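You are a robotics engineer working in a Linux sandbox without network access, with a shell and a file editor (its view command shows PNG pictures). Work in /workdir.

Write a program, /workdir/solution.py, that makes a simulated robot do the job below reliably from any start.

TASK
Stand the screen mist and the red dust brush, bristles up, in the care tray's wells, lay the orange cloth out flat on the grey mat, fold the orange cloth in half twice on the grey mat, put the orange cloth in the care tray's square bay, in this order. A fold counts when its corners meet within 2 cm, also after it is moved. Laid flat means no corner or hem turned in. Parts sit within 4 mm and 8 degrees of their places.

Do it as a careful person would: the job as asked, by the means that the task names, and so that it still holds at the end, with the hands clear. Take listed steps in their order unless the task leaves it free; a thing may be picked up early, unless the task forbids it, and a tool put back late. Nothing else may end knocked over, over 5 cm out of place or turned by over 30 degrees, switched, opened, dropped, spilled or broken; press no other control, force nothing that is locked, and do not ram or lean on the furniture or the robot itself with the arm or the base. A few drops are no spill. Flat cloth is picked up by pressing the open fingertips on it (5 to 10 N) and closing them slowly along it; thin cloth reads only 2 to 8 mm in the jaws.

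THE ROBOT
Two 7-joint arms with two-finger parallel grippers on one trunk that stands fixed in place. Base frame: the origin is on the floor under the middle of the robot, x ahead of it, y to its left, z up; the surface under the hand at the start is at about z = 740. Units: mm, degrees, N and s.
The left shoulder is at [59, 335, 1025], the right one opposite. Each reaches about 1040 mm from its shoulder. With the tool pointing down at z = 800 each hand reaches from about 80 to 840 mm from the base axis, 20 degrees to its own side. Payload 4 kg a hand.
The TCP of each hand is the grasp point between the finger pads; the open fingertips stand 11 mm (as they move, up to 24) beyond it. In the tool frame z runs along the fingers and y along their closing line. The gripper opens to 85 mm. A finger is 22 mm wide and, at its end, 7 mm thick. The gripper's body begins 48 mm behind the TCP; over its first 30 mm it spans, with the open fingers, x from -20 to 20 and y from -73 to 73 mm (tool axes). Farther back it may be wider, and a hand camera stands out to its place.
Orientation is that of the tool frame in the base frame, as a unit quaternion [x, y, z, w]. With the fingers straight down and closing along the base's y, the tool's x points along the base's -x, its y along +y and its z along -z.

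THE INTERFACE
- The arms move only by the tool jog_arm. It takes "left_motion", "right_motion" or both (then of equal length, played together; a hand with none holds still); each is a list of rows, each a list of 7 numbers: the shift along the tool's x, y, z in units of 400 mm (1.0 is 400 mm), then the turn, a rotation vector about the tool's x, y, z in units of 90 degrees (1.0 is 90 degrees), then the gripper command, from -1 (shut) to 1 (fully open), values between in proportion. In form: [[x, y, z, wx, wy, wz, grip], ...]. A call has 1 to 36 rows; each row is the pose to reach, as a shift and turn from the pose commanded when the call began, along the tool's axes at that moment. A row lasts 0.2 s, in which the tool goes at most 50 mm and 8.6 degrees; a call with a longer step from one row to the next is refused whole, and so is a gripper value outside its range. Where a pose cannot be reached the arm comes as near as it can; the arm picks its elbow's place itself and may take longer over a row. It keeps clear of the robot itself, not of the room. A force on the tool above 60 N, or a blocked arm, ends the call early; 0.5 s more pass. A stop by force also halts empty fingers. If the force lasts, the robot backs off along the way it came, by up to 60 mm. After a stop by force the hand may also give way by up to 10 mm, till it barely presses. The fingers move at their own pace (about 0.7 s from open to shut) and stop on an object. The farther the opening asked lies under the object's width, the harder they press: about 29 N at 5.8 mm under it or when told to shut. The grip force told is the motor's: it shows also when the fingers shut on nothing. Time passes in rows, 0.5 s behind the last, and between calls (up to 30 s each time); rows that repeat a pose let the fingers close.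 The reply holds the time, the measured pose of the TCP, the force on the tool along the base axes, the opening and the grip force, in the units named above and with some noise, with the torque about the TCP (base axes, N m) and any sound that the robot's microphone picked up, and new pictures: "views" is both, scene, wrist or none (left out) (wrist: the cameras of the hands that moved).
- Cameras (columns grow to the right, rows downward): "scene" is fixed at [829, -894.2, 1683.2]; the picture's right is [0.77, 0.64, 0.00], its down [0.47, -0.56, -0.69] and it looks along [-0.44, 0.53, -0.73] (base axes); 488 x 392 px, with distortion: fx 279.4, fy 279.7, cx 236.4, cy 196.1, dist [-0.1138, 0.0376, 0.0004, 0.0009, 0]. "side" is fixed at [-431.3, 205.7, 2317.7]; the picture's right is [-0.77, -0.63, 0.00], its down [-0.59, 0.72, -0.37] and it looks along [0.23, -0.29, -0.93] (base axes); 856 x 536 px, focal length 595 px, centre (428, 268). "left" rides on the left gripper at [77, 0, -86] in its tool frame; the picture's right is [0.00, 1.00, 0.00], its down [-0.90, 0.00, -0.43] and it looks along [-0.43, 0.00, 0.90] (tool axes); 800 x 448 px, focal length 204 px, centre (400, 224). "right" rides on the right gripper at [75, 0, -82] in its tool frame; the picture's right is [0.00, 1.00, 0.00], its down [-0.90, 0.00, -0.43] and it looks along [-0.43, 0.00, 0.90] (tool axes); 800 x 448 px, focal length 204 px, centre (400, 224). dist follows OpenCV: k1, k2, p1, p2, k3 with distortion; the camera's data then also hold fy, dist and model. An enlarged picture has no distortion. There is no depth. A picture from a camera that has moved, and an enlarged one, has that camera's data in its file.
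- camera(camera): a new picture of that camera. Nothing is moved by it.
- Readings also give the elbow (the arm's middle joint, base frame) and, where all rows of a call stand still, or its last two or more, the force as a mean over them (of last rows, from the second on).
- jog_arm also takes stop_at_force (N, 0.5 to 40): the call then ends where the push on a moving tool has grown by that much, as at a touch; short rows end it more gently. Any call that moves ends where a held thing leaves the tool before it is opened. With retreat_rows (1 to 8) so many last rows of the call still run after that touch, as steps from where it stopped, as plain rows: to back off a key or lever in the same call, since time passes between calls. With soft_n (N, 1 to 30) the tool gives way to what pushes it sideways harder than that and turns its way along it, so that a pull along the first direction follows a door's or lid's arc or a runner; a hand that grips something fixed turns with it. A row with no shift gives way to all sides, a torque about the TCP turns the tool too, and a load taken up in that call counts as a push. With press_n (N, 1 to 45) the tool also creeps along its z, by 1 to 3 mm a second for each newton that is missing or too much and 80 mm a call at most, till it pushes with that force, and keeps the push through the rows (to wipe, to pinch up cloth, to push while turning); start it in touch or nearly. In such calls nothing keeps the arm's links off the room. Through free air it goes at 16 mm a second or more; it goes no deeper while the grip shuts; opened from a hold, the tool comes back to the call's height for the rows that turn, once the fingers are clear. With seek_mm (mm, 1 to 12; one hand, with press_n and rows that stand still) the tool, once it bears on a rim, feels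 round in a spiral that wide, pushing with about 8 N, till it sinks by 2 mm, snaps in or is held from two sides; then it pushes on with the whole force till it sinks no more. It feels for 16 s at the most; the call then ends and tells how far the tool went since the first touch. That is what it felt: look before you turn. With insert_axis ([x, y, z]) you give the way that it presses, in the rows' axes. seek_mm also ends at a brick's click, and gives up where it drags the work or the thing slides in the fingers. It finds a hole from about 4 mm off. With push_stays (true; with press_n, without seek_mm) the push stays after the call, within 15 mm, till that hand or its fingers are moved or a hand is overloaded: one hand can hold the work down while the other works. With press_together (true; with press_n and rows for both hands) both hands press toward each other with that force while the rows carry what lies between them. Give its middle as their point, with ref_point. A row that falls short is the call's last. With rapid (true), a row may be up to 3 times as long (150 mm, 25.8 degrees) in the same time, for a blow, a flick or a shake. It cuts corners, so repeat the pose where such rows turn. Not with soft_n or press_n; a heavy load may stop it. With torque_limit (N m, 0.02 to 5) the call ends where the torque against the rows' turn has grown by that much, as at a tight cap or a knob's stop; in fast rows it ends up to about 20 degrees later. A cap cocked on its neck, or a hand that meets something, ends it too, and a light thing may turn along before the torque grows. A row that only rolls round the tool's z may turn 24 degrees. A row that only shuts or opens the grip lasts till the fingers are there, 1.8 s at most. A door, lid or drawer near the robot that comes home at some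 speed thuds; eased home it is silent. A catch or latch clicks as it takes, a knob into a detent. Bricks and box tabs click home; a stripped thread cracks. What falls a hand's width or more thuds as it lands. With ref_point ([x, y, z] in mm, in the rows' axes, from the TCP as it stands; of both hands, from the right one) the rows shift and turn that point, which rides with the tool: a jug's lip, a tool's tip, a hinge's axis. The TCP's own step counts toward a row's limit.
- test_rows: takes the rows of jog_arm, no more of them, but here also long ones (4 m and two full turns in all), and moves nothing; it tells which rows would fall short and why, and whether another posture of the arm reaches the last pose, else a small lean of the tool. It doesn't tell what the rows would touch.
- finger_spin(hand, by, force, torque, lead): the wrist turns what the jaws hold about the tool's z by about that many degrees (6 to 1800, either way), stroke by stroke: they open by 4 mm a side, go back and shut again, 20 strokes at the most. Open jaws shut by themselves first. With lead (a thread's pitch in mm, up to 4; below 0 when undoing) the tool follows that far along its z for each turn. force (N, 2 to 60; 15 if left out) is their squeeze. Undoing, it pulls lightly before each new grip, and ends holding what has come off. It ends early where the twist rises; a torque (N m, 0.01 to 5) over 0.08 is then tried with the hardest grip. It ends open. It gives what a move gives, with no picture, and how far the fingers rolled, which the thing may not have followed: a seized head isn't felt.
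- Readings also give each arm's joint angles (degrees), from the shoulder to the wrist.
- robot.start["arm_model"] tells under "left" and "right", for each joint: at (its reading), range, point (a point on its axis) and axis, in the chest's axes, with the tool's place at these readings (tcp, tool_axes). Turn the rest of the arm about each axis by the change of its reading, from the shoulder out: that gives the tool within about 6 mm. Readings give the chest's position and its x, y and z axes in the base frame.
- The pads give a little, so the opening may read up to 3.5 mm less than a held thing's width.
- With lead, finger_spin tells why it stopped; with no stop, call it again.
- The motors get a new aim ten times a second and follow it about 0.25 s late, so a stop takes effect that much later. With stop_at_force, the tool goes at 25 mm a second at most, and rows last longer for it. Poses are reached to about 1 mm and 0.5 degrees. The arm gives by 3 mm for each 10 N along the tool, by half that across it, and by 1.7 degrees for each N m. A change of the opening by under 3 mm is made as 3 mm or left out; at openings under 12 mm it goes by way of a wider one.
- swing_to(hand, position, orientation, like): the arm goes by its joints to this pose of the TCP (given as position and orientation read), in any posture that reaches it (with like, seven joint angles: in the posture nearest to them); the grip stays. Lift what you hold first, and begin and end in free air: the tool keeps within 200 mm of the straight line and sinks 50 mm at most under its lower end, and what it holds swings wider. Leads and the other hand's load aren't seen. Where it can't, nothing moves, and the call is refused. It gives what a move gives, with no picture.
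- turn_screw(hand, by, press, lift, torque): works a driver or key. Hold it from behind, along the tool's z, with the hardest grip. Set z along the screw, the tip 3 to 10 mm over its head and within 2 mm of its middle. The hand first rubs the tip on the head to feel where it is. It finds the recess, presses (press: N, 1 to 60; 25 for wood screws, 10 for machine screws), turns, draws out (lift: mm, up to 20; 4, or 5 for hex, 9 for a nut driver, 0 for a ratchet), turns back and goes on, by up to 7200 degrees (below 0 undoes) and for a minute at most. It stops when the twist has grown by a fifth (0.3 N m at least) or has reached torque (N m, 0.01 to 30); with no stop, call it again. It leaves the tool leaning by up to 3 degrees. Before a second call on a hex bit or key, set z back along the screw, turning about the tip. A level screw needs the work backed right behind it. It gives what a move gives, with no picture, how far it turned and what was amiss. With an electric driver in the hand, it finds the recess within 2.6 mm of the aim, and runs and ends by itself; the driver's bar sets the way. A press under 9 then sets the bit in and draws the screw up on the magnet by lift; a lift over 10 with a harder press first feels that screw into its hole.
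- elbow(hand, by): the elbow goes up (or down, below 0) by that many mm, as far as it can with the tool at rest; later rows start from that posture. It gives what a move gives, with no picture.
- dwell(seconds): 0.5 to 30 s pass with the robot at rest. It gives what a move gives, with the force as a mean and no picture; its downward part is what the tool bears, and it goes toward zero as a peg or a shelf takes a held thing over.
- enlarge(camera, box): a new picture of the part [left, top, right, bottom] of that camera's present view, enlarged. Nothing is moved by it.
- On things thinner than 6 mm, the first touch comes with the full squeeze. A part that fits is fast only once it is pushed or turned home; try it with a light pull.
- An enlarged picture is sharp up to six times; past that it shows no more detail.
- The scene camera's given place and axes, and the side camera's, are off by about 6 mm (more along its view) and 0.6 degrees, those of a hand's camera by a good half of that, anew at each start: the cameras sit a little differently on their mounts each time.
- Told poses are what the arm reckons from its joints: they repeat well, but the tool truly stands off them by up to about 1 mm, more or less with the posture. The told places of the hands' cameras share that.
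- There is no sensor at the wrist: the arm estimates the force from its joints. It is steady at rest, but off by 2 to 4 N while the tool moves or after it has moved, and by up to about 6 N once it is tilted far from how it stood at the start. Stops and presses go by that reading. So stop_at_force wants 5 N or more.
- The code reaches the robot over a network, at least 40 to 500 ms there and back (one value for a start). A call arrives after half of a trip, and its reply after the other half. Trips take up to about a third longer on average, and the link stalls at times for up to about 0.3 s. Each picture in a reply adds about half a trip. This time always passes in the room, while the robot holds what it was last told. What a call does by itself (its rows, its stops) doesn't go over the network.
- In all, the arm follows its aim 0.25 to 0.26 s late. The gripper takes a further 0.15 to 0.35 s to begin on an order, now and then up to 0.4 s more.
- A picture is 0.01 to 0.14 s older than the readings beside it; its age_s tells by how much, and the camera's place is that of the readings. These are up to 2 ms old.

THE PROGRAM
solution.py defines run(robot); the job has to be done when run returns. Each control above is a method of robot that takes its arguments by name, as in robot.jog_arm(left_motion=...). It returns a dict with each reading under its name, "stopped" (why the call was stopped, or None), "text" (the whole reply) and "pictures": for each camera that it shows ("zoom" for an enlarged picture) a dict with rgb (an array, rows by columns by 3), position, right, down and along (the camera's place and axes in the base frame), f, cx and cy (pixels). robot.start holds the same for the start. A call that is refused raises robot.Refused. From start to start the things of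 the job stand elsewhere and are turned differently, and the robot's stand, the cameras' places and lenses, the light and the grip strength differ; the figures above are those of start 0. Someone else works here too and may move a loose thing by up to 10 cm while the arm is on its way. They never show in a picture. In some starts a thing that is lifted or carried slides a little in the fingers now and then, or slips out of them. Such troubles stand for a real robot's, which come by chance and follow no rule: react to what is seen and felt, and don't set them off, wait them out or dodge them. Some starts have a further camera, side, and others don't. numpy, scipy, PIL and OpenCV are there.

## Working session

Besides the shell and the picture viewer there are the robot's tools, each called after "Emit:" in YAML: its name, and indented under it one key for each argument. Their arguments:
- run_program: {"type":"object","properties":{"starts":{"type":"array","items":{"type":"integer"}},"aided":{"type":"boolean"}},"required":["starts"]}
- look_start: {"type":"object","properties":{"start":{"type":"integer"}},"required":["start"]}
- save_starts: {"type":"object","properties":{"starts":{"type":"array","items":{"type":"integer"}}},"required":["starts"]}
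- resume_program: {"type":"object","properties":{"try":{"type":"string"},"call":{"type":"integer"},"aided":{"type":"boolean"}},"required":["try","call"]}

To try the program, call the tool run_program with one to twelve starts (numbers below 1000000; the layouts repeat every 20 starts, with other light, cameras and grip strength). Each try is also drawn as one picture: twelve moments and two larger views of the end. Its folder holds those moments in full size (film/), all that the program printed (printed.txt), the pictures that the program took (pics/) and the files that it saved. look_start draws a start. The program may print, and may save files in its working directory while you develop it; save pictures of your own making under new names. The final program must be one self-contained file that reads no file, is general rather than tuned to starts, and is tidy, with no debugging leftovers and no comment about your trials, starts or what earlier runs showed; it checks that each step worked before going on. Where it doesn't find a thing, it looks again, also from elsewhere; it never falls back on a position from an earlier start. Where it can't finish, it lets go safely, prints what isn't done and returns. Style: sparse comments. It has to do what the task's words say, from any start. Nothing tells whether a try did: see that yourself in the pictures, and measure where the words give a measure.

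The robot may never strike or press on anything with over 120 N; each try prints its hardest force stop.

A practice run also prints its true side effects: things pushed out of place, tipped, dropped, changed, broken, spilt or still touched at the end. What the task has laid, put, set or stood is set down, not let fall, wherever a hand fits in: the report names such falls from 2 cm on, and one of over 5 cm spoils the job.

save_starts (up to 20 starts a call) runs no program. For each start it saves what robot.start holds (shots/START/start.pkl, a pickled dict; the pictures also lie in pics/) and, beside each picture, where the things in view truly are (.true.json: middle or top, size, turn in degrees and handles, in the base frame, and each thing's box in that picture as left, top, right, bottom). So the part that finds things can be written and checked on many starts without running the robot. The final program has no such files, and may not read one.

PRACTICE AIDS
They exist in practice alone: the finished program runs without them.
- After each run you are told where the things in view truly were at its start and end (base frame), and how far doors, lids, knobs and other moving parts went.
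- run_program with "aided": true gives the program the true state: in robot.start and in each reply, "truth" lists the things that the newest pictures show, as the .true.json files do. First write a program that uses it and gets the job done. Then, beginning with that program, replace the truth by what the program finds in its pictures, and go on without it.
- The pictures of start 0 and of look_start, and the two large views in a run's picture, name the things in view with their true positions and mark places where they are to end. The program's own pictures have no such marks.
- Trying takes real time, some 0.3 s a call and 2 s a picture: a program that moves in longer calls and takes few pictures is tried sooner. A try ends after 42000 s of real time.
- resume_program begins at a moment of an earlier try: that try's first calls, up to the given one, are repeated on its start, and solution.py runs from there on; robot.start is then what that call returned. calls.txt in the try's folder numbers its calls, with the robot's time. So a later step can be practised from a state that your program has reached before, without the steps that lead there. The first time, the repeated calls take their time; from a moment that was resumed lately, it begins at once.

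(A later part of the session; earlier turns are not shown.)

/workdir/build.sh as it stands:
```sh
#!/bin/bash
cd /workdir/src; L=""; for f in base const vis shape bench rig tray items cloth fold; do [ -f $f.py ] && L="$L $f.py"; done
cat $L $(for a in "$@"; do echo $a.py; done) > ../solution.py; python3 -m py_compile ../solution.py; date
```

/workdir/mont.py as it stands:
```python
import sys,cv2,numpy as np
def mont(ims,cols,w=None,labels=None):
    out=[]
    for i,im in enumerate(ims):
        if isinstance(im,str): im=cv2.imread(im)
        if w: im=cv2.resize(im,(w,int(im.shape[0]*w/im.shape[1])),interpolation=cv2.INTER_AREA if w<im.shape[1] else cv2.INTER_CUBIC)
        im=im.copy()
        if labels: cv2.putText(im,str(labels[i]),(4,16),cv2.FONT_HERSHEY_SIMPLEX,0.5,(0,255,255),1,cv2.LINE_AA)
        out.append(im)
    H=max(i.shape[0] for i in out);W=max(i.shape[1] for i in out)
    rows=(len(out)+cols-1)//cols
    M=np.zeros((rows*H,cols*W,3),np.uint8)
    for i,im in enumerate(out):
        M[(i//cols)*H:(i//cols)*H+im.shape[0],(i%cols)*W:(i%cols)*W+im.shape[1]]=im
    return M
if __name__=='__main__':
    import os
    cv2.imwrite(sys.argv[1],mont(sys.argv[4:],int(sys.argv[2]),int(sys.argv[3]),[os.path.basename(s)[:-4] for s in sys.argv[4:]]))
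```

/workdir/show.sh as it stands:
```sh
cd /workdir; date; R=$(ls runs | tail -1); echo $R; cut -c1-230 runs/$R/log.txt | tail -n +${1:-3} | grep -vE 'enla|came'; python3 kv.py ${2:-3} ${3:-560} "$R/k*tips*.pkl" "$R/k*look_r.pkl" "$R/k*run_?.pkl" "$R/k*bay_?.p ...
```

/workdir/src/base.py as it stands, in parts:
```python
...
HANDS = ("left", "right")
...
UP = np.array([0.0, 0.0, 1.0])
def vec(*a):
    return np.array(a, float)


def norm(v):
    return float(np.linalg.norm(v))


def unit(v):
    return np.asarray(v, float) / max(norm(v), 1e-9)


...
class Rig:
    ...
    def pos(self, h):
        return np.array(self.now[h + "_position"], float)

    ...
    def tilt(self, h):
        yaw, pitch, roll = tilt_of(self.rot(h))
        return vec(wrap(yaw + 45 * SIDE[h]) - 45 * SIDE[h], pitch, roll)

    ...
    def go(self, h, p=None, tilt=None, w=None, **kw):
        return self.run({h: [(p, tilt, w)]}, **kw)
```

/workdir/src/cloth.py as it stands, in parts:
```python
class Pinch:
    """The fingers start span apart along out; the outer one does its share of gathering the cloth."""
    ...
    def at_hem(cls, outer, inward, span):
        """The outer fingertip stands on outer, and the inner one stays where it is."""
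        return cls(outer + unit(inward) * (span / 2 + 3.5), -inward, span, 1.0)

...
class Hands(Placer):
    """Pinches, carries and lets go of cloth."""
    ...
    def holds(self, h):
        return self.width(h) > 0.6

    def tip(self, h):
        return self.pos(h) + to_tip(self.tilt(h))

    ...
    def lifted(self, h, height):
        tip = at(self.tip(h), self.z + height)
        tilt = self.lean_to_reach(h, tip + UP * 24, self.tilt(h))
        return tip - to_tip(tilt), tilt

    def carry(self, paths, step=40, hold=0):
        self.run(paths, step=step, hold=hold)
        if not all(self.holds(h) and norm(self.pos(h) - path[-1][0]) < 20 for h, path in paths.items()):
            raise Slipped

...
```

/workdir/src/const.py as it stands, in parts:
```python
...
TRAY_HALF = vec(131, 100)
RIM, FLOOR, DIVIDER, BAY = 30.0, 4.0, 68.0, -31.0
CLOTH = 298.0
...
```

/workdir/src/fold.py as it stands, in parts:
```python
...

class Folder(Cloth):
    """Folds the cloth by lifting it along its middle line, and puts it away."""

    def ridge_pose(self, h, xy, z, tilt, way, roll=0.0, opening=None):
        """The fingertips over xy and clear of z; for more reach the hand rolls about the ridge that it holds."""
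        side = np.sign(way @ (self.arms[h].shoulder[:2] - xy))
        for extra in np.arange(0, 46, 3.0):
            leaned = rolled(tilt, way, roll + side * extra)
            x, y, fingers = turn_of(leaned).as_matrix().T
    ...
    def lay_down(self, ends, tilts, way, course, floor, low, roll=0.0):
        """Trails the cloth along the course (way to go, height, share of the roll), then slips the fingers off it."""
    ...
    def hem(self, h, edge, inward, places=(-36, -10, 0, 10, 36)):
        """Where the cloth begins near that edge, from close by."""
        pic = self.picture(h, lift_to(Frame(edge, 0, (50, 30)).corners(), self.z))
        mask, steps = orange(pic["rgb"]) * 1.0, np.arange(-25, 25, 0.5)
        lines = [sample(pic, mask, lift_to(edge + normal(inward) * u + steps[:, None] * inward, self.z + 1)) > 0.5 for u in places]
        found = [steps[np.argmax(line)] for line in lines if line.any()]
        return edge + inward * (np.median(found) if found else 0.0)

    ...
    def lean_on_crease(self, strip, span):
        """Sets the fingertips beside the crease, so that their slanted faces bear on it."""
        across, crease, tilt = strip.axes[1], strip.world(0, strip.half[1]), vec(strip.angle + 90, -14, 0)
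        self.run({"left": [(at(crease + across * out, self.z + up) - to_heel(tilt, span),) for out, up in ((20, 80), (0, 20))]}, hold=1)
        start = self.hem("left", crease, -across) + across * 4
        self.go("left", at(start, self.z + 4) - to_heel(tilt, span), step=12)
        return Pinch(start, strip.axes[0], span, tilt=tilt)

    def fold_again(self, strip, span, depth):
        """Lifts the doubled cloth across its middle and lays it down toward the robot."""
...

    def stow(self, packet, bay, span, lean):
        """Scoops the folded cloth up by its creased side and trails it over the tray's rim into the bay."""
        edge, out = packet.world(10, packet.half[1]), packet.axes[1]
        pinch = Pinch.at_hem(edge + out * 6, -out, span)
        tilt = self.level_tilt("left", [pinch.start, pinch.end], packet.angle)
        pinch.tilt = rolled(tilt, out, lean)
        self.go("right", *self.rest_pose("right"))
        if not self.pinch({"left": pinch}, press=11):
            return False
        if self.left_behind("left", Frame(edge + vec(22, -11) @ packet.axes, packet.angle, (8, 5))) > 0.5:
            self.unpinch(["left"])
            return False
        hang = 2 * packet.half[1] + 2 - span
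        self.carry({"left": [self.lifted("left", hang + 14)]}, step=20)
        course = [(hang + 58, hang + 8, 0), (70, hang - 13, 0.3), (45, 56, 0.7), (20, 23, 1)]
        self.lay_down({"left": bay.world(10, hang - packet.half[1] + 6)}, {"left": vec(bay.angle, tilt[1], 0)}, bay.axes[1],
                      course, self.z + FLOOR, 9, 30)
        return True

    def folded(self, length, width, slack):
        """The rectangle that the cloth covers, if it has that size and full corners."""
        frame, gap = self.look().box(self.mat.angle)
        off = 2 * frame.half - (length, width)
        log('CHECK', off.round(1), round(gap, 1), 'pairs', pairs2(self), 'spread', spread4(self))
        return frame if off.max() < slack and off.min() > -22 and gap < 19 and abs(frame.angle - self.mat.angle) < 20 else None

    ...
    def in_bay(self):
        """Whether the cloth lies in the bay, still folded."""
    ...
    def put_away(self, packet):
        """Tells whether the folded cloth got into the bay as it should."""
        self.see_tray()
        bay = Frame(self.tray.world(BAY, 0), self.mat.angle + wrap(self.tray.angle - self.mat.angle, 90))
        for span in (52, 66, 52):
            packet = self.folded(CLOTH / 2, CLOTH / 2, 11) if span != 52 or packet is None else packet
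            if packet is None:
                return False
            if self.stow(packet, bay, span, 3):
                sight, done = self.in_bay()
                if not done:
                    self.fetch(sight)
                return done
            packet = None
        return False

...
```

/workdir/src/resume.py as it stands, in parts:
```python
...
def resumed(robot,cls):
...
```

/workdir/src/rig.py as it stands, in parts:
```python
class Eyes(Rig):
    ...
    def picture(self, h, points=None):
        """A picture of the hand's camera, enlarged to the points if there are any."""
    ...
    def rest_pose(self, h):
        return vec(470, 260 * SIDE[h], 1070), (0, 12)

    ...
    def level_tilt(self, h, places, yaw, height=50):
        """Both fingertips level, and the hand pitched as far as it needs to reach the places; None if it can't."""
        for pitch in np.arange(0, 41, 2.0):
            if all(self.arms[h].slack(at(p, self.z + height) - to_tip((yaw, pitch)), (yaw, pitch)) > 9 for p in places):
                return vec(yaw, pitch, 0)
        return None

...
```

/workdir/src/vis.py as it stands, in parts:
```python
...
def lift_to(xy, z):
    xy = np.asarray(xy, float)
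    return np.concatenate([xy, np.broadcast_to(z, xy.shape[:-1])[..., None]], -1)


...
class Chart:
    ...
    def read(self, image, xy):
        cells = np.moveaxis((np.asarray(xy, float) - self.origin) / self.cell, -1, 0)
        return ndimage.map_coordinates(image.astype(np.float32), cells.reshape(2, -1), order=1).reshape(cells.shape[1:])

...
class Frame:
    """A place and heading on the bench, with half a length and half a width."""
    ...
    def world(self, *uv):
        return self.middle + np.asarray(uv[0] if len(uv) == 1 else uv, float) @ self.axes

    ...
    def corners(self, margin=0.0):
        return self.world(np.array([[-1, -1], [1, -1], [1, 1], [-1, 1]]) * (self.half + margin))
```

```bash
cd /workdir; ./show.sh 1 3 560; ls runs/$(ls runs | tail -1); tail -5 runs/$(ls runs | tail -1)/calls.txt
```

```text
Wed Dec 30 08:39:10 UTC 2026
060_start61
resume keys ['stopped', 'text', 'time_s', 'left_position', 'left_orientation', 'left_contact_force', 'left_ft_torque', 'left_grip_width', 'left_grip_force', 'left_joint angles', 'left_elbow', 'right_position', 'right_orientation',
resumed 052_start61:131
#1 266.6s/49 jog_ fold_again | l [512,230,942] [92,-14,0] w46.2 F[1,1,1] | r [519,-87,862] [-89,2,0] w45.5 F[1,2,0] C[[667,-62,742],[370,-67,745],[367,-64,741],[666,-62,741]] 0.51
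#2 267.9s/54 jog_ bare_lower_layer<fold_again | r [519,-62,782] [-89,2,0] w45.5 F[0,0,0] C[[667,-62,742],[370,-67,745],[367,-64,741],[666,-62,741]] 0.51
#4 269.3s/65 jog_ bare_lower_layer<fold_again | r [519,-62,766] [-89,2,0] w45.9 F[0,0,0] C[[667,-62,742],[370,-67,745],[367,-64,741],[666,-62,741]] 0.51
#5 272.3s/113 jog_ bare_lower_layer<fold_again | r [519,-50,764] [-89,2,0] w45.9 F[0,0,5] T0.20 r0.2 C[[664,-62,742],[373,-66,745],[367,-64,741],[666,-62,741]] 0.51
#6 274.6s/153 jog_ bare_lower_layer<fold_again | r [520,-58,764] [-88,-22,0] w45.9 F[-2,-1,10] T0.02 r0.2 C[[664,-62,742],[373,-65,745],[367,-64,741],[666,-62,741]] 0.51
#7 276.7s/183 jog_ lean_on_crease<fold_again | l [516,77,784] [92,-14,0] w46.2 F[-2,-1,1] C[[664,-62,742],[373,-65,745],[367,-64,741],[666,-62,741]] 0.51
#9 278.2s/204 jog_ lean_on_crease<fold_again | l [516,83,769] [92,-14,0] w46.2 F[-1,0,2] C[[664,-62,742],[373,-65,745],[367,-64,741],[666,-62,741]] 0.51
#10 279.9s/227 jog_ fold_again | l [516,81,764] [92,-14,0] w46.2 F[-2,1,6] T-0.37 r0.1 | r [520,-58,764] [-88,-22,0] w45.9 F[-1,0,8] T0.03 r0.2 C[[664,-62,742],[373,-65,745],[367,-64,741],[666,-62,741]] 0.51
#11 288.0s/361 jog_ gather<fold_again | l [517,81,766] [92,-14,0] w0.0 F[0,0,7] T-0.29 r0.1 | r [519,-59,767] [-88,-22,0] w5.9 F[-2,-1,8] T-0.04 r-0.1 C[[644,-75,743],[392,-75,745],[387,-74,741],[644,-74,742]] 0.48
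#12 289.8s/389 jog_ gather<fold_again | l [515,81,782] [92,-14,0] w0.0 F[0,-1,-1] | r [518,-59,783] [-88,-22,0] w3.3 F[-1,2,0] C[[642,-75,742],[398,-77,745],[392,-76,741],[644,-75,741]] 0.47
#13 290.9s/407 jog_ unpinch<gather | l [516,81,770] [92,-14,0] w0.0 F[1,0,1] | r [519,-59,770] [-88,-22,0] w3.3 F[0,0,1] C[[643,-75,742],[397,-77,744],[392,-76,741],[644,-75,741]] 0.47
#14 292.5s/427 jog_ unpinch<gather | l [516,80,767] [92,-14,0] w0.0 F[0,-1,2] T-0.16 r0.5 | r [519,-58,768] [-88,-22,0] w3.3 F[0,0,2] T0.15 r-0.1 C[[643,-75,742],[397,-77,744],[392,-76,741],[644,-75,741]] 0.47
#15 296.8s/481 jog_ unpinch<gather | l [516,79,763] [92,-14,0] w51.4 F[-2,0,5] T-0.25 r0.2 | r [519,-57,764] [-88,-22,0] w51.1 F[-2,-1,4] T0.25 r-0.2 C[[647,-74,743],[394,-75,743],[392,-76,741],[643,-75,743]] 0.47
#16 297.9s/489 jog_ unpinch<gather | l [516,78,791] [92,-14,0] w51.4 F[-1,-2,0] | r [518,-56,792] [-88,-22,0] w51.1 F[0,0,0] C[[648,-74,743],[394,-75,743],[392,-76,741],[643,-75,742]] 0.47
>> fold_again False
#17 300.0s/492 jog_ rise<overview | l [516,79,891] [92,-14,0] w51.4 F[-1,-2,0] C[[648,-74,743],[394,-75,743],[392,-76,741],[643,-75,742]] 0.47
#18 303.3s/499 jog_ overview<see_tray | l [458,314,981] [0,15,0] w85.1 F[0,-2,0] C[[648,-74,743],[394,-75,743],[392,-76,741],[643,-75,742]] 0.47
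TRAY [536.7 313.8] -0.0
calls.txt
film
film.png
k003_hem_r.pkl
k008_hem_l.pkl
k019_overview_l.pkl
log.txt
pics
printed.txt
solution.py
146 296.8 s jog_arm
147 297.9 s jog_arm
148 300.0 s jog_arm
149 303.3 s jog_arm
150 303.5 s cameraTraceback (most recent call last):
  File "/workdir/kv.py", line 25, in <module>
    cv2.imwrite('/workdir/tmp/a.png',mont([marked(load(f)) for f in fs],int(sys.argv[1]),int(sys.argv[2]),[label(f) for f in fs]))
                                     ~~~~^^^^^^^^^^^^^^^^^^^^^^^^^^^^^^^^^^^^^^^^^^^^^^^^^^^^^^^^^^^^^^^^^^^^^^^^^^^^^^^^^^^^^^^^
  File "/workdir/mont.py", line 10, in mont
    H=max(i.shape[0] for i in out);W=max(i.shape[1] for i in out)
ValueError: max() iterable argument is empty
```

```bash
cd /workdir; ls runs | tail -4; cut -c1-200 runs/059_start61/log.txt | tail -n +3 | grep -vE 'enla|came' | head -24; python3 kv.py 3 560 "060_start61/k*hem*.pkl" "059_start61/k*hem_l.pkl" "059_start61/k*tips_l.pkl"
```

```text
057_start61
058_start61
059_start61
060_start61
TICKET 0
#1 267.1s/27 jog_ run | l [512,231,942] [92,-14,0] w46.2 F[0,1,1] | r [518,-63,783] [-89,2,0] w45.5 F[0,2,1] C[[667,-62,742],[370,-67,745],[367,-64,741],[666,-62,741]] 0.51
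HEM right [0.5, 0.0, 0.0, 0.0, -0.5]
#3 268.7s/34 jog_ run | r [520,-62,766] [-89,2,0] w45.9 F[-1,1,0] C[[667,-62,742],[370,-67,745],[367,-64,741],[666,-62,741]] 0.51
#4 271.6s/69 jog_ run | r [520,-50,764] [-88,2,0] w45.9 F[0,-2,8] T-0.08 r0.3 C[[664,-62,742],[372,-65,745],[367,-64,741],[666,-62,741]] 0.51
#5 273.9s/99 jog_ run | r [521,-58,764] [-89,-22,0] w46.2 F[-2,-1,9] T0.03 r-0.1 C[[663,-62,742],[372,-65,745],[367,-64,741],[666,-62,741]] 0.51
#6 276.0s/118 jog_ run | l [516,77,784] [92,-14,0] w46.2 F[0,-1,1] C[[663,-62,742],[372,-65,745],[367,-64,741],[666,-62,741]] 0.51
HEM left [-2.5, -2.5, -2.5, -2.5, -2.5]
#8 277.5s/133 jog_ run | l [516,83,768] [92,-14,0] w46.2 F[-1,-1,2] C[[663,-62,742],[372,-65,745],[367,-64,741],[666,-62,741]] 0.51
#9 279.2s/147 jog_ run | l [516,81,764] [92,-14,0] w46.2 F[-2,0,5] T-0.23 r0.1 | r [521,-58,764] [-89,-22,0] w45.9 F[-2,-1,8] T0.04 r-0.1 C[[663,-62,742],[372,-65,745],[367,-64,741],[666,-62,741]] 0.5
heel -2.4 5.7
#11 287.9s/234 jog_ run | l [516,81,766] [92,-14,0] w15.5 F[0,0,7] T0.07 r0.1 | r [521,-59,767] [-89,-22,0] w15.5 F[1,0,8] T0.05 r0.0 C[[653,-65,742],[388,-69,744],[383,-70,741],[654,-66,741]] 0.48
#14 295.9s/342 jog_ run | l [517,81,766] [92,-14,0] w2.2 F[-1,1,6] T-0.34 r-0.0 | r [520,-59,767] [-89,-22,0] w4.1 F[-2,0,9] T0.02 r-0.1 C[[647,-63,742],[393,-65,744],[389,-66,741],[648,-64,741]] 0.45
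#15 297.2s/359 jog_ run | l [516,81,782] [92,-14,0] w2.2 F[0,0,0] | r [520,-59,783] [-89,-22,0] w4.1 F[0,0,0] C[[646,-61,742],[395,-65,744],[391,-66,741],[646,-62,741]] 0.44
#18 299.8s/391 jog_ stretch | l [516,86,782] [92,-14,0] w2.2 F[-1,-4,0] | r [519,-64,783] [-89,-22,0] w4.1 F[0,3,0] C[[643,-60,742],[397,-65,743],[393,-66,741],[643,-61,741]] 0.44 STOP stopped in row 
>> stretch 156.21
#19 301.2s/408 jog_ carry | l [516,85,817] [92,-14,0] w2.2 F[0,-2,-1] | r [520,-64,818] [-89,-22,0] w4.1 F[-1,2,1] C[[631,-57,742],[408,-63,744],[405,-62,741],[632,-58,741]] 0.4
#22 303.8s/444 jog_ carry<lay_ridge | l [516,86,901] [91,-14,0] w2.2 F[-1,-2,1] | r [520,-64,902] [-89,-22,0] w4.1 F[-1,2,0] C[[532,-55,749],[506,-57,750],[512,-53,741],[521,-51,741]] 0.08
#23 306.8s/486 jog_ carry<lay_down | l [764,78,925] [90,-14,-9] w2.2 F[0,-2,0] | r [766,-71,927] [-90,-22,6] w4.1 F[0,1,2] C[[774,-63,773],[749,-66,775],[756,-63,765],[767,-59,766]] 0.07
#24 311.2s/541 jog_ carry<lay_down | l [518,77,780] [90,-14,0] w2.2 F[1,-3,2] | r [517,-72,780] [-90,-22,0] w4.1 F[-1,3,2] C[[646,-64,744],[634,-66,741],[645,-62,742],[647,-59,744]] 0.23
#25 314.6s/560 jog_ lay_down<lay_ridge | l [467,76,832] [90,-14,0] w50.0 F[0,0,-2] | r [468,-72,833] [-90,-22,0] w50.3 F[0,2,1] C[[643,-65,744],[632,-67,741],[643,-63,742],[645,-61,744]] 0.26
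#26 318.1s/566 jog_ look<_lk | l [428,144,1061] [0,8,0] w84.7 F[0,-1,-1] | r [429,-186,1061] [0,8,0] w85.1 F[0,1,0] C[[643,-65,744],[632,-67,741],[643,-63,742],[645,-61,744]] 0.26
OPEN 24/26 box [53, 3] 1 [74.0, 74.2] gap 5.9 fill 0.977
CHECK [-1.  -0.6] 5.9 pairs [11, 3] spread 14
```

View /workdir/tmp/a.png

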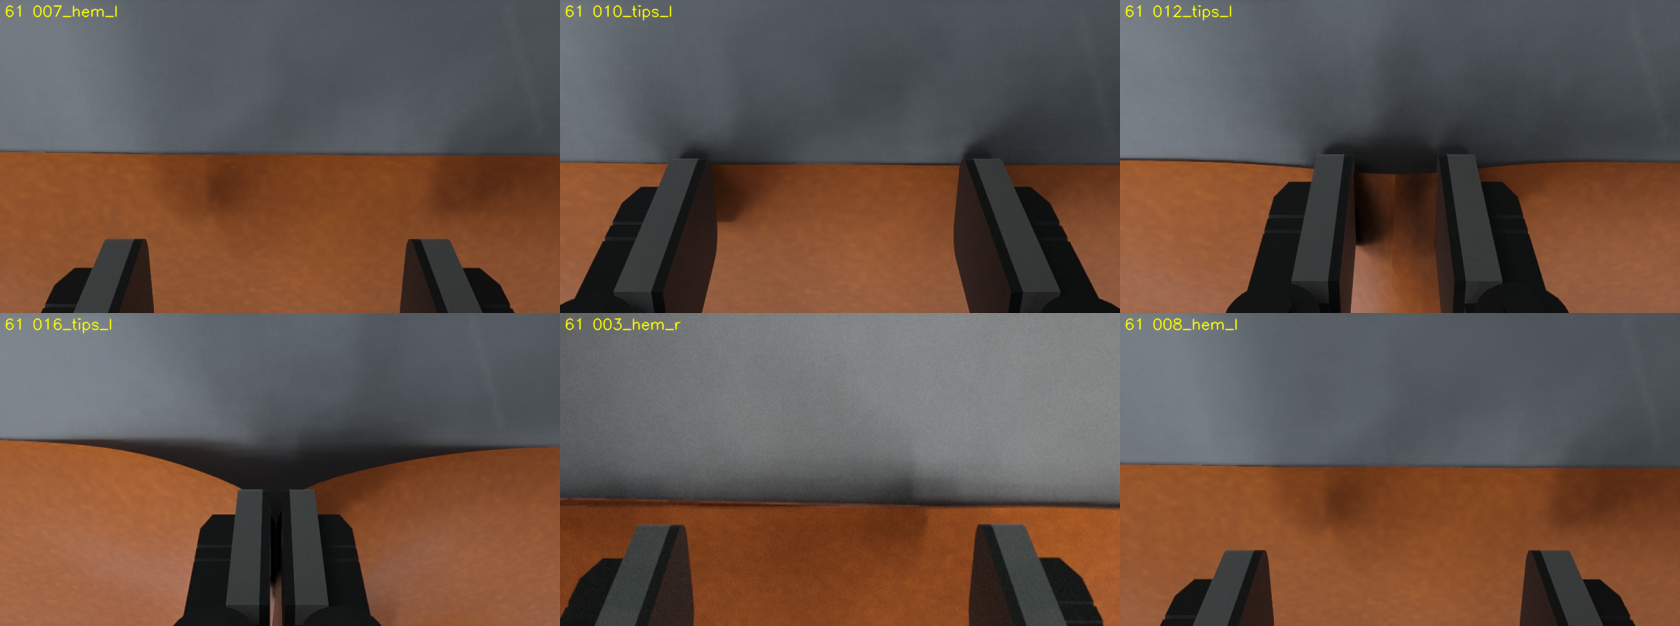

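```bash
cd /workdir; python3 - <<'E'
s=open('src/fold.py').read()
s=s.replace('''start = self.hem("left", crease, -across) + across * 4''','''start = self.hem("left", crease, -across) + across * CREASE[0]''')
a=s.index('    def stow'); b=s.index('    def folded')
new='''    def stow(self, packet, bay, span, share=1.0, press=9):
        """Scoops the folded cloth up by its closed corner and trails it into the bay."""
        out = unit(packet.axes[1] - packet.axes[0])
        corner = packet.world(-packet.half[0], packet.half[1])
        pinch = Pinch.at_hem(corner + out * 3, -out, span)
        pinch.share = share
        pinch.tilt = self.level_tilt("left", [pinch.start, pinch.end], packet.angle + 45)
        self.go("right", *self.rest_pose("right"))
        if not self.pinch({"left": pinch}, press=press):
            return False
        diagonal = 2 * norm(packet.half)
        hang = diagonal + 3 - span
        self.carry({"left": [self.lifted("left", 60), self.lifted("left", hang + 20)]}, step=20)
        course = [(hang + 15, hang + 45, 0), (hang + 5, hang + 5, 0), (hang - 20, hang - 25, 0), (45, 50, 0.7), (20, 23, 1)]
        way = unit(bay.axes[1] - bay.axes[0])
        self.lay_down({"left": bay.middle + way * (hang - diagonal / 2 - 5)}, {"left": vec(bay.angle + 45, pinch.tilt[1], 0)}, way,
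                      course, self.z + FLOOR, 9, 30)
        return True

'''
s=s[:a]+new+s[b:]
s=s.replace("class Folder(Cloth):","CREASE=[2.0]\n\n\nclass Folder(Cloth):")
s=s.replace("self.stow(packet, bay, span, 3)","self.stow(packet, bay, span)")
open('src/fold.py','w').write(s)
E
cat > src/exp29.py <<'E'

def run(robot):
    g=resumed(robot,Folder)
    strip=Frame((517.5,8),1.3,(149.8,74)) if '61' in g.name else g.folded(CLOTH,CLOTH/2,9)
    if g.fold_again(strip,46,5.5):
        packet=g.folded(CLOTH/2,CLOTH/2,11)
        if packet:
            g.tray=Frame((536.7,313.8),0,TRAY_HALF)
            if g.stow(packet,Frame(g.tray.world(BAY,0),0),52): g.in_bay()
E
./build.sh dev resume blog exp29 guard
```

```text
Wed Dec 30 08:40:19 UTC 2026
```

Emit:
resume_program:
  try: "052_start61"
  call: 131
  aided: true

```text
start 61: the program ran to its end; ended at 299 s after 16 calls; force stops 0; side effects: none; picture: runs/061_start61/film.png
truly, at the start (base frame, mm): screen mist middle [346.0, 287.0, 785.0], turned -65.0 degrees; red dust brush middle [365.0, 223.0, 768.0], turned 102.0 degrees; orange cloth middle [401.0, -263.0, 764.0], its own corners [[405.0, -269.0, 740.0], [388.0, -363.0, 741.0], [408.0, -234.0, 778.0], [436.0, -170.0, 741.0]], 23% lying open; grey mat top [518.0, 5.0, 740.0], turned -90.0 degrees; care tray's square bay top [507.0, 315.0, 744.0], turned -90.0 degrees; care tray middle [538.0, 315.0, 755.0], turned -90.0 degrees; white charging lead middle [617.0, -360.0, 742.0]
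truly, at the end (base frame, mm): screen mist middle [637.0, 373.0, 789.0], turned -65.0 degrees; red dust brush middle [637.0, 256.0, 772.0], turned 102.0 degrees; orange cloth middle [517.0, 1.0, 744.0], its own corners [[646.0, -75.0, 742.0], [393.0, -76.0, 743.0], [391.0, -77.0, 741.0], [640.0, -76.0, 742.0]], 47% lying open; grey mat top [518.0, 5.0, 740.0], turned -90.0 degrees; care tray's square bay top [507.0, 315.0, 744.0], turned -90.0 degrees; care tray middle [538.0, 315.0, 755.0], turned -90.0 degrees; white charging lead middle [617.0, -360.0, 742.0]; small flat plug middle [716.0, -334.0, 744.0], turned -90.0 degrees; wide plug middle [717.0, -386.0, 744.0], turned -90.0 degrees; black charging lead middle [618.0, -484.0, 742.0]; silver phone middle [851.0, -355.0, 772.0], turned -90.0 degrees
```

```bash
cd /workdir; ./show.sh 12 3 560
```

```text
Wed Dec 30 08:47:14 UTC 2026
061_start61
#10 279.9s/147 jog_ fold_again | l [516,79,764] [92,-14,0] w46.2 F[-2,1,5] T-0.48 r0.1 | r [520,-58,764] [-88,-22,0] w45.9 F[-1,0,8] T0.04 r0.2 C[[664,-62,742],[373,-65,745],[367,-64,741],[666,-62,741]] 0.51
#11 288.6s/232 jog_ gather<fold_again | l [517,80,767] [92,-14,0] w0.0 F[0,1,7] T-0.14 r0.1 | r [518,-59,767] [-89,-22,0] w5.2 F[-2,-2,8] T0.11 r-0.0 C[[641,-77,743],[392,-75,745],[387,-74,741],[640,-76,742]] 0.48
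#12 289.9s/246 jog_ gather<fold_again | l [516,80,783] [92,-14,0] w0.0 F[-1,-1,-2] | r [518,-60,783] [-89,-22,0] w4.4 F[0,0,0] C[[640,-77,742],[397,-77,745],[391,-77,741],[640,-76,741]] 0.47
#13 291.0s/258 jog_ unpinch<gather | l [516,80,770] [92,-14,0] w0.0 F[0,-1,1] | r [519,-59,769] [-88,-22,0] w4.4 F[0,0,1] C[[641,-77,743],[396,-77,744],[391,-77,741],[640,-76,742]] 0.47
#14 292.5s/275 jog_ unpinch<gather | l [516,78,767] [92,-14,0] w0.0 F[-1,0,4] T-0.19 r0.3 | r [519,-58,767] [-89,-22,0] w4.4 F[-1,-1,4] T0.17 r0.0 C[[641,-77,743],[396,-77,744],[391,-77,741],[640,-76,741]] 0.47
#15 297.6s/345 jog_ unpinch<gather | l [516,77,763] [92,-14,0] w51.1 F[-1,0,6] T0.04 r0.2 | r [519,-57,764] [-88,-22,0] w50.7 F[0,-1,7] T-0.10 r-0.3 C[[646,-75,743],[395,-76,743],[391,-77,741],[640,-76,742]] 0.47
#16 298.8s/353 jog_ unpinch<gather | l [516,78,792] [92,-14,0] w50.7 F[0,-2,0] | r [519,-56,791] [-89,-22,0] w50.7 F[-2,1,1] C[[646,-75,742],[393,-76,743],[391,-77,741],[640,-76,742]] 0.47
>> fold_again FalseTraceback (most recent call last):
  File "/workdir/kv.py", line 25, in <module>
    cv2.imwrite('/workdir/tmp/a.png',mont([marked(load(f)) for f in fs],int(sys.argv[1]),int(sys.argv[2]),[label(f) for f in fs]))
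                                     ~~~~^^^^^^^^^^^^^^^^^^^^^^^^^^^^^^^^^^^^^^^^^^^^^^^^^^^^^^^^^^^^^^^^^^^^^^^^^^^^^^^^^^^^^^^^
  File "/workdir/mont.py", line 10, in mont
    H=max(i.shape[0] for i in out);W=max(i.shape[1] for i in out)
ValueError: max() iterable argument is empty
```

View /workdir/tmp/a.png

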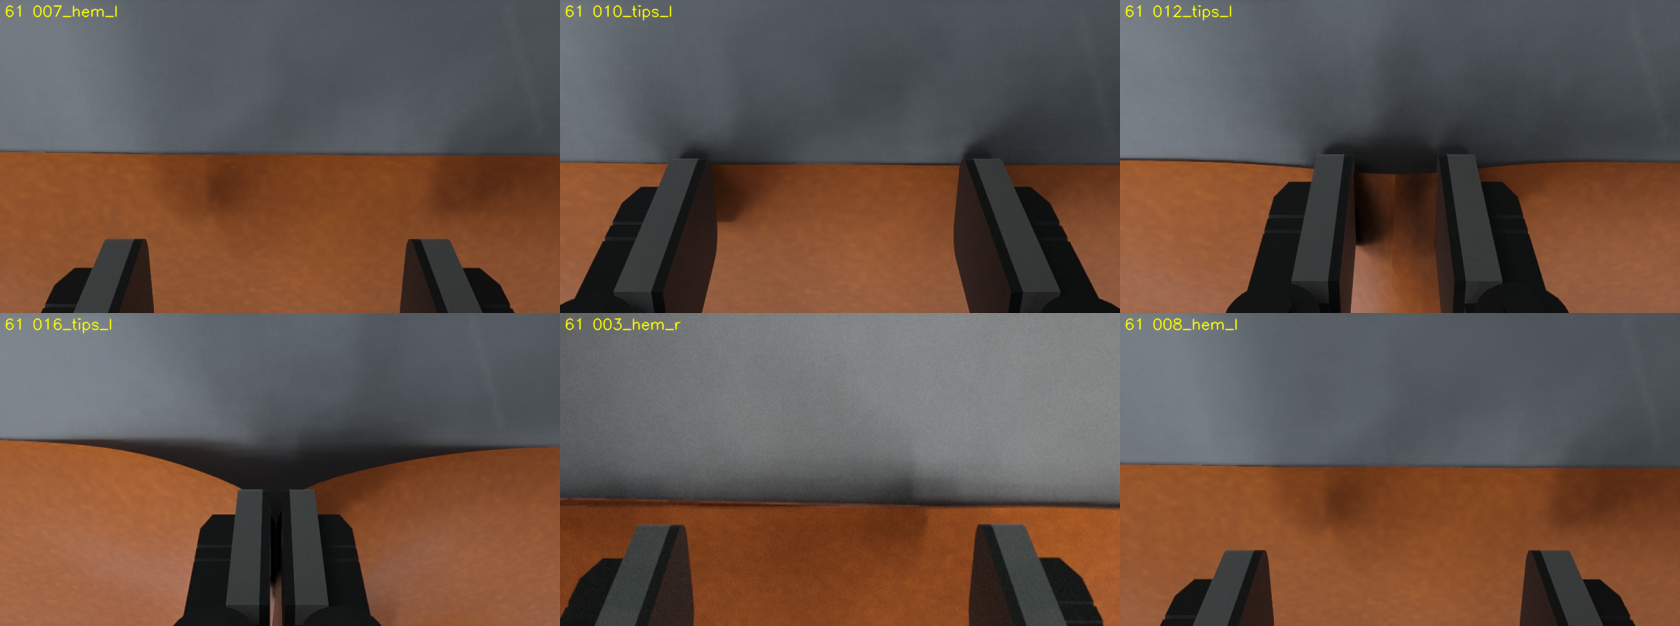

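```bash
cd /workdir; cat > src/exp30.py <<'E'

def tips(g,h,r=42):
    p=g.tip(h); c=Frame(p[:2],0,(r,r*0.8)).corners()
    g.picture(h,np.vstack([lift_to(c,g.z),lift_to(c,p[2]+10)]))
def gather(self,pinches,press=9,tidy=True):
    if len(pinches)==1: return Hands.gather(self,pinches,press,tidy)
    for ws in ((40,34,28),(22,17),(11,),(0,)):
        self.run({h:[(None,None,w) for w in ws] for h in HANDS},hold=1,press_n=press); tips(self,'left')
    self.grips=dict(pinches)
    self.run({h:[(self.pos(h)+UP*20,)] for h in HANDS},step=10,hold=1); tips(self,'left'); tips(self,'right')
    return all(self.holds(h) for h in HANDS)
Folder.gather=gather
def run(robot):
    g=resumed(robot,Folder)
    strip=Frame((517.5,8),1.3,(149.8,74)) if '61' in g.name else g.folded(CLOTH,CLOTH/2,9)
    if g.fold_again(strip,46,5.5):
        packet=g.folded(CLOTH/2,CLOTH/2,11)
        if packet:
            g.tray=Frame((536.7,313.8),0,TRAY_HALF)
            if g.stow(packet,Frame(g.tray.world(BAY,0),0),52): g.in_bay()
E
./build.sh dev resume blog exp30 guard
```

```text
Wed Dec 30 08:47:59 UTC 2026
```

Emit:
resume_program:
  try: "052_start61"
  call: 131
  aided: true

```text
start 61: the program ran to its end; ended at 305 s after 21 calls; force stops 0; side effects: microfibre is still touched; picture: runs/062_start61/film.png
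truly, at the start (base frame, mm): screen mist middle [346.0, 287.0, 785.0], turned -65.0 degrees; red dust brush middle [365.0, 223.0, 768.0], turned 102.0 degrees; orange cloth middle [401.0, -263.0, 764.0], its own corners [[405.0, -269.0, 740.0], [388.0, -363.0, 741.0], [408.0, -234.0, 778.0], [436.0, -170.0, 741.0]], 23% lying open; grey mat top [518.0, 5.0, 740.0], turned -90.0 degrees; care tray's square bay top [507.0, 315.0, 744.0], turned -90.0 degrees; care tray middle [538.0, 315.0, 755.0], turned -90.0 degrees; white charging lead middle [617.0, -360.0, 742.0]
truly, at the end (base frame, mm): screen mist middle [637.0, 373.0, 789.0], turned -65.0 degrees; red dust brush middle [637.0, 256.0, 772.0], turned 102.0 degrees; orange cloth middle [518.0, 0.0, 746.0], its own corners [[641.0, -77.0, 742.0], [399.0, -78.0, 745.0], [393.0, -77.0, 741.0], [640.0, -76.0, 741.0]], 46% lying open; grey mat top [518.0, 5.0, 740.0], turned -90.0 degrees; care tray's square bay top [507.0, 315.0, 744.0], turned -90.0 degrees; care tray middle [538.0, 315.0, 755.0], turned -90.0 degrees; white charging lead middle [617.0, -360.0, 742.0]; small flat plug middle [716.0, -334.0, 744.0], turned -90.0 degrees; wide plug middle [717.0, -386.0, 744.0], turned -90.0 degrees; black charging lead middle [618.0, -484.0, 742.0]; silver phone middle [851.0, -355.0, 772.0], turned -90.0 degrees; round pin plug middle [720.0, -458.0, 744.0], turned -90.0 degrees
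```

```bash
cd /workdir; ./show.sh 10 3 560
```

```text
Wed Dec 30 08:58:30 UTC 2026
062_start61
#9 278.1s/115 jog_ lean_on_crease<fold_again | l [515,80,769] [92,-14,0] w46.2 F[-1,0,2] C[[664,-62,742],[373,-66,745],[367,-64,741],[666,-62,741]] 0.51
#10 279.9s/130 jog_ fold_again | l [516,79,764] [92,-14,0] w46.2 F[-2,2,6] T-0.60 r0.1 | r [521,-59,764] [-88,-22,0] w45.9 F[-1,-1,8] T0.06 r0.1 C[[664,-62,742],[373,-66,745],[367,-64,741],[666,-62,741]] 0.51
#11 282.8s/165 jog_ gather<fold_again | l [518,79,766] [92,-14,0] w25.9 F[-2,1,7] T-0.69 r0.1 | r [519,-59,766] [-88,-22,0] w27.4 F[-1,-2,7] T0.06 r0.1 C[[657,-66,742],[380,-68,744],[376,-68,741],[658,-66,741]] 0.51
#13 289.6s/263 jog_ gather<fold_again | l [518,80,767] [92,-14,0] w15.9 F[-1,1,7] T-0.32 r-0.0 | r [520,-59,767] [-88,-22,0] w15.5 F[0,-1,7] T-0.08 r0.1 C[[654,-68,742],[387,-72,744],[383,-72,741],[654,-69,741]] 0.49
#15 295.9s/352 jog_ gather<fold_again | l [517,80,767] [91,-14,0] w10.0 F[0,1,7] T-0.18 r-0.2 | r [520,-59,767] [-88,-22,0] w10.0 F[0,-1,7] T0.04 r0.1 C[[651,-70,742],[389,-74,745],[385,-74,741],[651,-71,741]] 0.49
#17 302.1s/440 jog_ gather<fold_again | l [517,80,766] [91,-14,0] w0.4 F[0,1,7] T-0.15 r0.1 | r [518,-59,767] [-89,-22,0] w3.7 F[-4,-3,8] T0.14 r0.0 C[[641,-77,743],[393,-75,745],[388,-75,741],[640,-76,742]] 0.47
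#19 303.8s/462 jog_ gather<fold_again | l [516,79,783] [91,-14,0] w0.0 F[0,0,0] | r [519,-60,783] [-89,-22,0] w3.3 F[0,1,0] C[[641,-77,742],[399,-78,745],[393,-77,741],[640,-76,741]] 0.46
>> fold_again False
```

View /workdir/tmp/a.png

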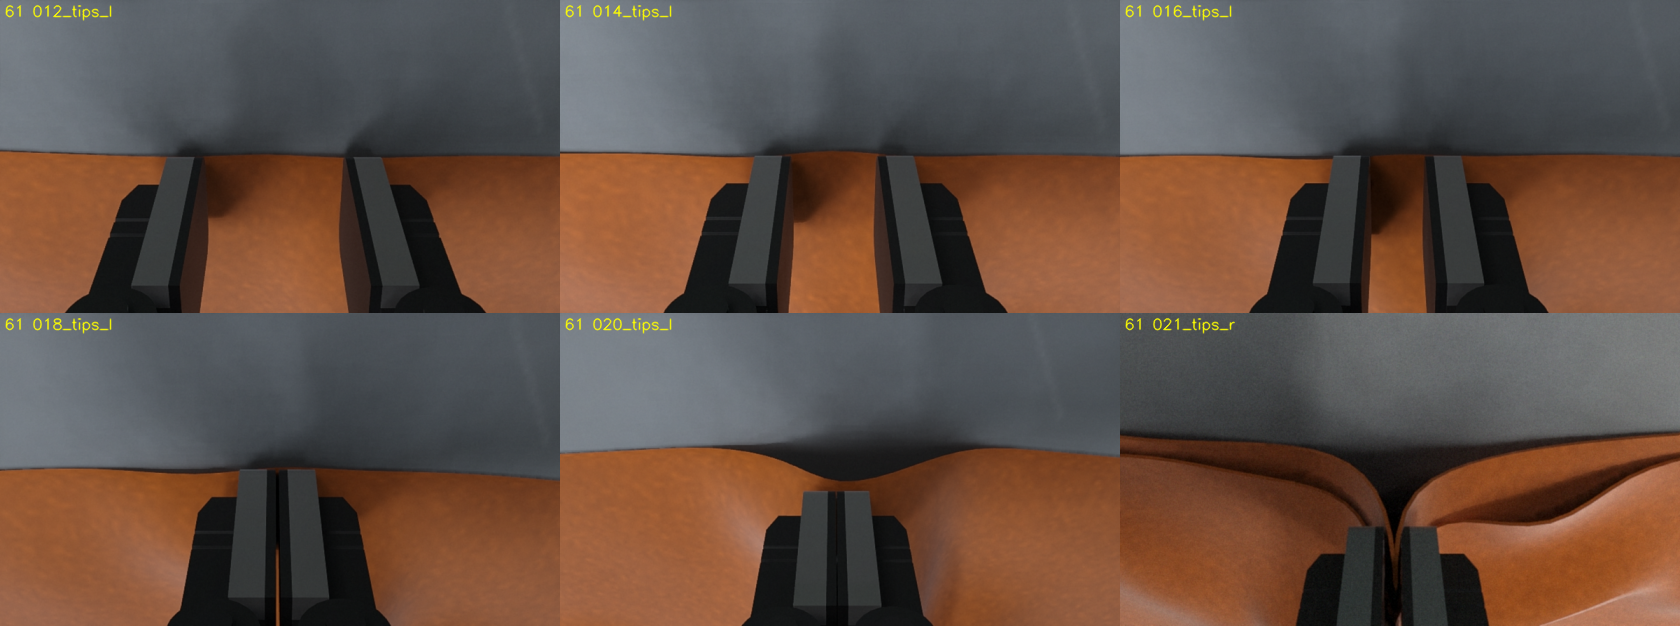

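```bash
cd /workdir; for r in runs/04[4-9]* runs/05[0-9]*; do if grep -qE "fold_again|CHECK" $r/log.txt 2>/dev/null; then echo "$r: $(grep -E 'TICKET|^CHECK|^BAY|>> fold_again|>> left_behind|^heel' $r/log.txt | cut -c1-62 | tr '\n' ';' | cut -c1-330)"; fi; done; cat src/exp27.py | sed -n 8,44p
```

```text
runs/044_start1: >> left_behind 0.0;
runs/052_start61: CHECK [ 1.9 -1.2] 5.9 pairs [1, 5] spread 300;>> fold_again False;CHECK [-6.9  4.9] 17.7 pairs [5, 3] spread 294;>> left_behind 0.0;>> fold_again True;CHECK [-1.7 -1.8] 8.5 pairs [3, 14] spread 17;>> left_behind 0.0;BAY [ 2.2 -1.7] 9.8 [-1, -6] spread 31 [[71, -60, 2], [54, -84;
runs/052_start62: CHECK [-1.5  1.8] 5.4 pairs [4, 1] spread 299;>> fold_again False;CHECK [-11.1   5.5] 19.6 pairs [7, 2] spread 290;
runs/052_start66: CHECK [-1.6  0.8] 4.7 pairs [1, 1] spread 299;>> fold_again False;CHECK [-15.7   2.7] 24.3 pairs [6, 13] spread 286;
runs/052_start67: CHECK [1.1 0.3] 5.0 pairs [13, 5] spread 301;>> fold_again False;CHECK [-7.   2.6] 24.0 pairs [33, 2] spread 295;
runs/052_start69: CHECK [ 0.9 -1. ] 4.7 pairs [1, 1] spread 300;>> left_behind 0.45;>> fold_again True;CHECK [51.4 30. ] 54.3 pairs [34, 7] spread 128;
runs/052_start74: CHECK [ 5.8 -0.5] 17.1 pairs [4, 5] spread 303;>> left_behind 0.16;>> fold_again True;CHECK [28.7 50.9] 43.4 pairs [23, 98] spread 150;
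runs/054_start61: TICKET 0;CHECK [ 1.6 -1. ] 5.6 pairs [1, 5] spread 300;
runs/055_start61: TICKET 0;CHECK [ 1.7 -0.9] 5.3 pairs [1, 5] spread 300;heel 9.57008905936202;CHECK [29.8 15.9] 33.7 pairs [14, 14] spread 80;
runs/056_start61: TICKET 0;CHECK [74.7 19.2] 70.3 pairs [122, 26] spread 185;
runs/057_start61: TICKET 0;heel 5.2;heel 6.6;heel 6.6;CHECK [-0.  13.5] 22.0 pairs [5, 11] spread 28;
runs/058_start61: TICKET 0;heel 5.1;heel 6.1;heel 6.1;CHECK [ 15.1 -11.6] 17.9 pairs [18, 14] spread 36;
runs/059_start61: TICKET 0;heel -2.4 5.7;CHECK [-1.  -0.6] 5.9 pairs [11, 3] spread 14;
    for u in(-36,-10,0,10,36):
        v=sample(pic,orange(pic['rgb'])*1.0,lift_to(edge+along*u+s[:,None]*across,g.z+1))
        out.append(float(s[np.argmax(v>0.5)]))
    log('HEM',out); return np.median(out)
def run(robot):
    g=resumed(robot,Folder); n=ticket(); log('TICKET',n)
    slide,depth,flat,pitch=[(13,5,2,-22),(16,7,2,-22),(13,5,0,-22)][n]
    strip=Frame((517.5,8),1.3,(149.8,74)) if '61' in g.name else g.folded(CLOTH,CLOTH/2,9)
    along,across=strip.axes; A=at(across,0)
    edge=strip.world(0,-strip.half[1]); span=46
    t0=vec(strip.angle-90,flat,0); t1=vec(strip.angle-90,pitch,0)
    def heel(t): return turn_of(t).apply([11,0,tip_length(span)])
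    def where(): return (((g.pos('right')+heel(g.tilt('right')))[:2]-edge)@across).round(1)
    kl=Pinch(strip.world(0,strip.half[1]-5),along,span,tilt=vec(strip.angle+90,-14,0))
    g.run({'left':[(at(kl.start+across*150,g.z+200),kl.tilt,span)],'right':[(at(edge-across*20,g.z+120),t0,span),(at(edge-across*(slide-depth),g.z+20)-heel(t0),t0)]},hold=1)
    edge=edge+across*hem(g,edge,along,across)
    g.go('right',at(edge-across*(slide-depth),g.z+4)-heel(t0),t0,step=12)
    g.run({'right':[(None,)]*5+[(g.pos('right')+A*(slide+1.5),)]},step=3,press_n=6,hold=1)
    log('heel',where())
    g.run({'right':[(g.pos('right')+heel(t0)-heel(t1),t1)]},turn=4,hold=1,press_n=8)
    log('heel',where())
    kr=Pinch(edge+across*depth,along,span,tilt=t1); P={'left':kl,'right':kr}
    g.touch_down({'left':kl.start},{'left':kl.tilt},{'left':span})
    g.run({h:[(None,)] for h in P},hold=4,press_n=9); log('heel',where())
    tips(g,'left')
    for ws in([40,34,28],[22,17]):
        g.run({h:[(None,None,w) for w in ws] for h in P},hold=1,press_n=8); tips(g,'left')
    tips(g,'right')
    g.run({h:[(g.pos(h)+UP*2.5,),(None,None,0)] for h in P},hold=3); tips(g,'left'); tips(g,'right')
    g.grips=dict(P)
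    g.run({h:[(g.pos(h)+UP*20,)] for h in P},step=10,hold=1); tips(g,'left')
    g.stretch(norm(g.tip('left')-g.tip('right'))+16)
    g.carry({h:[(g.pos(h)+UP*35-A*SIDE[h],)] for h in HANDS},step=15)
    g.picture('right')
    middle=g.mat.world(np.clip(520-g.mat.middle[0],-130,0),0)
    g.lay_ridge(middle,-g.mat.axes[0],strip.half[0]-15,85,0,13)
    g.folded(CLOTH/2,CLOTH/2,11)
```

```bash
cd /workdir; python3 - <<'E'
s=open('src/exp30.py').read()
s=s.replace("((40,34,28),(22,17),(11,),(0,))","((70,64,58,52),(46,40,34,28,22,17),(11,5,0))").replace("press_n=press)","press_n=9)").replace("strip,46,5.5","strip,76,5.5")
open('src/exp30.py','w').write(s)
E
./build.sh dev resume blog exp30 guard
```

```text
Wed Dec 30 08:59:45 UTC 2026
```

Emit:
resume_program:
  try: "052_start61"
  call: 131
  aided: true

```text
start 61: the program ran to its end; ended at 315 s after 29 calls; force stops 0; side effects: none; picture: runs/063_start61/film.png
truly, at the start (base frame, mm): screen mist middle [346.0, 287.0, 785.0], turned -65.0 degrees; red dust brush middle [365.0, 223.0, 768.0], turned 102.0 degrees; orange cloth middle [401.0, -263.0, 764.0], its own corners [[405.0, -269.0, 740.0], [388.0, -363.0, 741.0], [408.0, -234.0, 778.0], [436.0, -170.0, 741.0]], 23% lying open; grey mat top [518.0, 5.0, 740.0], turned -90.0 degrees; care tray's square bay top [507.0, 315.0, 744.0], turned -90.0 degrees; care tray middle [538.0, 315.0, 755.0], turned -90.0 degrees; white charging lead middle [617.0, -360.0, 742.0]
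truly, at the end (base frame, mm): screen mist middle [637.0, 373.0, 789.0], turned -65.0 degrees; red dust brush middle [637.0, 256.0, 772.0], turned 102.0 degrees; orange cloth middle [563.0, -2.0, 744.0], its own corners [[637.0, -52.0, 745.0], [602.0, -98.0, 741.0], [615.0, -102.0, 741.0], [638.0, -49.0, 745.0]], 30% lying open; grey mat top [518.0, 5.0, 740.0], turned -90.0 degrees; care tray's square bay top [507.0, 315.0, 744.0], turned -90.0 degrees; care tray middle [538.0, 315.0, 755.0], turned -90.0 degrees; white charging lead middle [617.0, -360.0, 742.0]
```

```bash
cd /workdir; ./show.sh 10 3 560
```

```text
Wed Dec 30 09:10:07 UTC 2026
063_start61
#9 278.2s/142 jog_ lean_on_crease<fold_again | l [516,78,762] [91,-14,0] w76.2 F[-1,0,2] C[[664,-61,743],[373,-66,744],[367,-64,741],[666,-61,743]] 0.51
#10 279.9s/162 jog_ fold_again | l [516,77,757] [91,-14,0] w77.0 F[-2,1,5] T-0.39 r0.1 | r [520,-56,758] [-89,-22,0] w76.2 F[-1,-1,7] T0.02 r0.1 C[[664,-61,743],[373,-66,744],[367,-64,741],[666,-61,743]] 0.51
#11 282.4s/197 jog_ gather<fold_again | l [517,76,764] [92,-14,0] w50.7 F[-2,0,9] T0.03 r-0.1 | r [519,-56,764] [-89,-23,-1] w51.4 F[-1,0,8] T-0.19 r-0.6 C[[654,-65,743],[381,-65,743],[378,-66,741],[649,-67,743]] 0.47
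#13 286.1s/238 jog_ gather<fold_again | l [519,77,767] [92,-14,0] w15.5 F[2,-1,9] T-0.26 r-0.3 | r [517,-57,768] [-89,-23,-1] w16.3 F[-5,1,10] T-0.16 r-0.6 C[[641,-65,743],[395,-59,743],[398,-67,741],[634,-68,743]] 0.44
#15 293.1s/335 jog_ gather<fold_again | l [520,77,767] [92,-14,-1] w4.8 F[1,0,9] T-0.28 r-0.6 | r [518,-58,770] [-89,-23,0] w6.7 F[-5,2,10] T-0.34 r-0.4 C[[641,-61,743],[401,-67,744],[405,-73,741],[634,-64,743]] 0.41
#17 295.3s/362 jog_ gather<fold_again | l [516,77,781] [91,-14,0] w4.4 F[1,0,0] | r [519,-60,784] [-89,-22,0] w2.2 F[0,1,0] C[[640,-54,743],[414,-81,746],[411,-83,741],[634,-59,743]] 0.41
#20 297.4s/390 jog_ stretch<fold_again | l [516,84,781] [92,-14,0] w4.4 F[0,-4,1] | r [519,-66,785] [-89,-22,0] w2.2 F[-1,3,1] C[[638,-50,743],[415,-84,744],[413,-85,741],[632,-55,743]] 0.41
>> stretch 156.06
#21 298.8s/409 jog_ carry<fold_again | l [516,83,815] [92,-14,0] w4.4 F[0,-3,0] | r [519,-66,820] [-89,-22,0] w2.2 F[-2,3,1] C[[627,-44,741],[431,-89,743],[427,-89,741],[621,-49,741]] 0.36
>> left_behind 0.4
#23 300.6s/429 jog_ carry<lay_ridge | l [516,83,887] [91,-14,0] w4.4 F[0,-4,-1] | r [519,-66,887] [-89,-22,0] w2.2 F[-1,3,0] C[[553,-36,742],[507,-93,759],[517,-90,747],[549,-29,741]] 0.11
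#24 303.5s/464 jog_ carry<lay_down | l [750,78,909] [91,-14,-6] w4.4 F[-1,-3,1] | r [752,-72,909] [-89,-22,3] w2.2 F[-1,3,1] C[[777,-42,762],[734,-97,781],[740,-95,768],[752,-38,753]] 0.09
#25 307.7s/518 jog_ carry<lay_down | l [518,78,779] [91,-14,0] w4.4 F[0,-4,1] | r [517,-72,782] [-90,-22,0] w3.0 F[1,2,2] C[[638,-55,745],[602,-99,741],[615,-103,741],[639,-51,745]] 0.27
#26 311.0s/539 jog_ lay_down<lay_ridge | l [468,76,832] [90,-14,0] w50.3 F[0,-1,0] | r [468,-72,832] [-89,-22,0] w50.3 F[0,1,1] C[[637,-52,745],[602,-98,741],[615,-102,741],[638,-49,745]] 0.3
>> fold_again True
#27 314.5s/547 jog_ look<_lk | l [428,144,1060] [0,8,0] w85.1 F[0,0,-2] | r [429,-187,1061] [0,8,0] w85.1 F[0,3,1] C[[637,-52,745],[602,-98,741],[615,-102,741],[638,-49,745]] 0.3
OPEN 27/30 box [51, -1] -7 [76.1, 96.0] gap 33.6 fill 0.832
CHECK [ 3.2 43. ] 33.6 pairs [3, 13] spread 60
```

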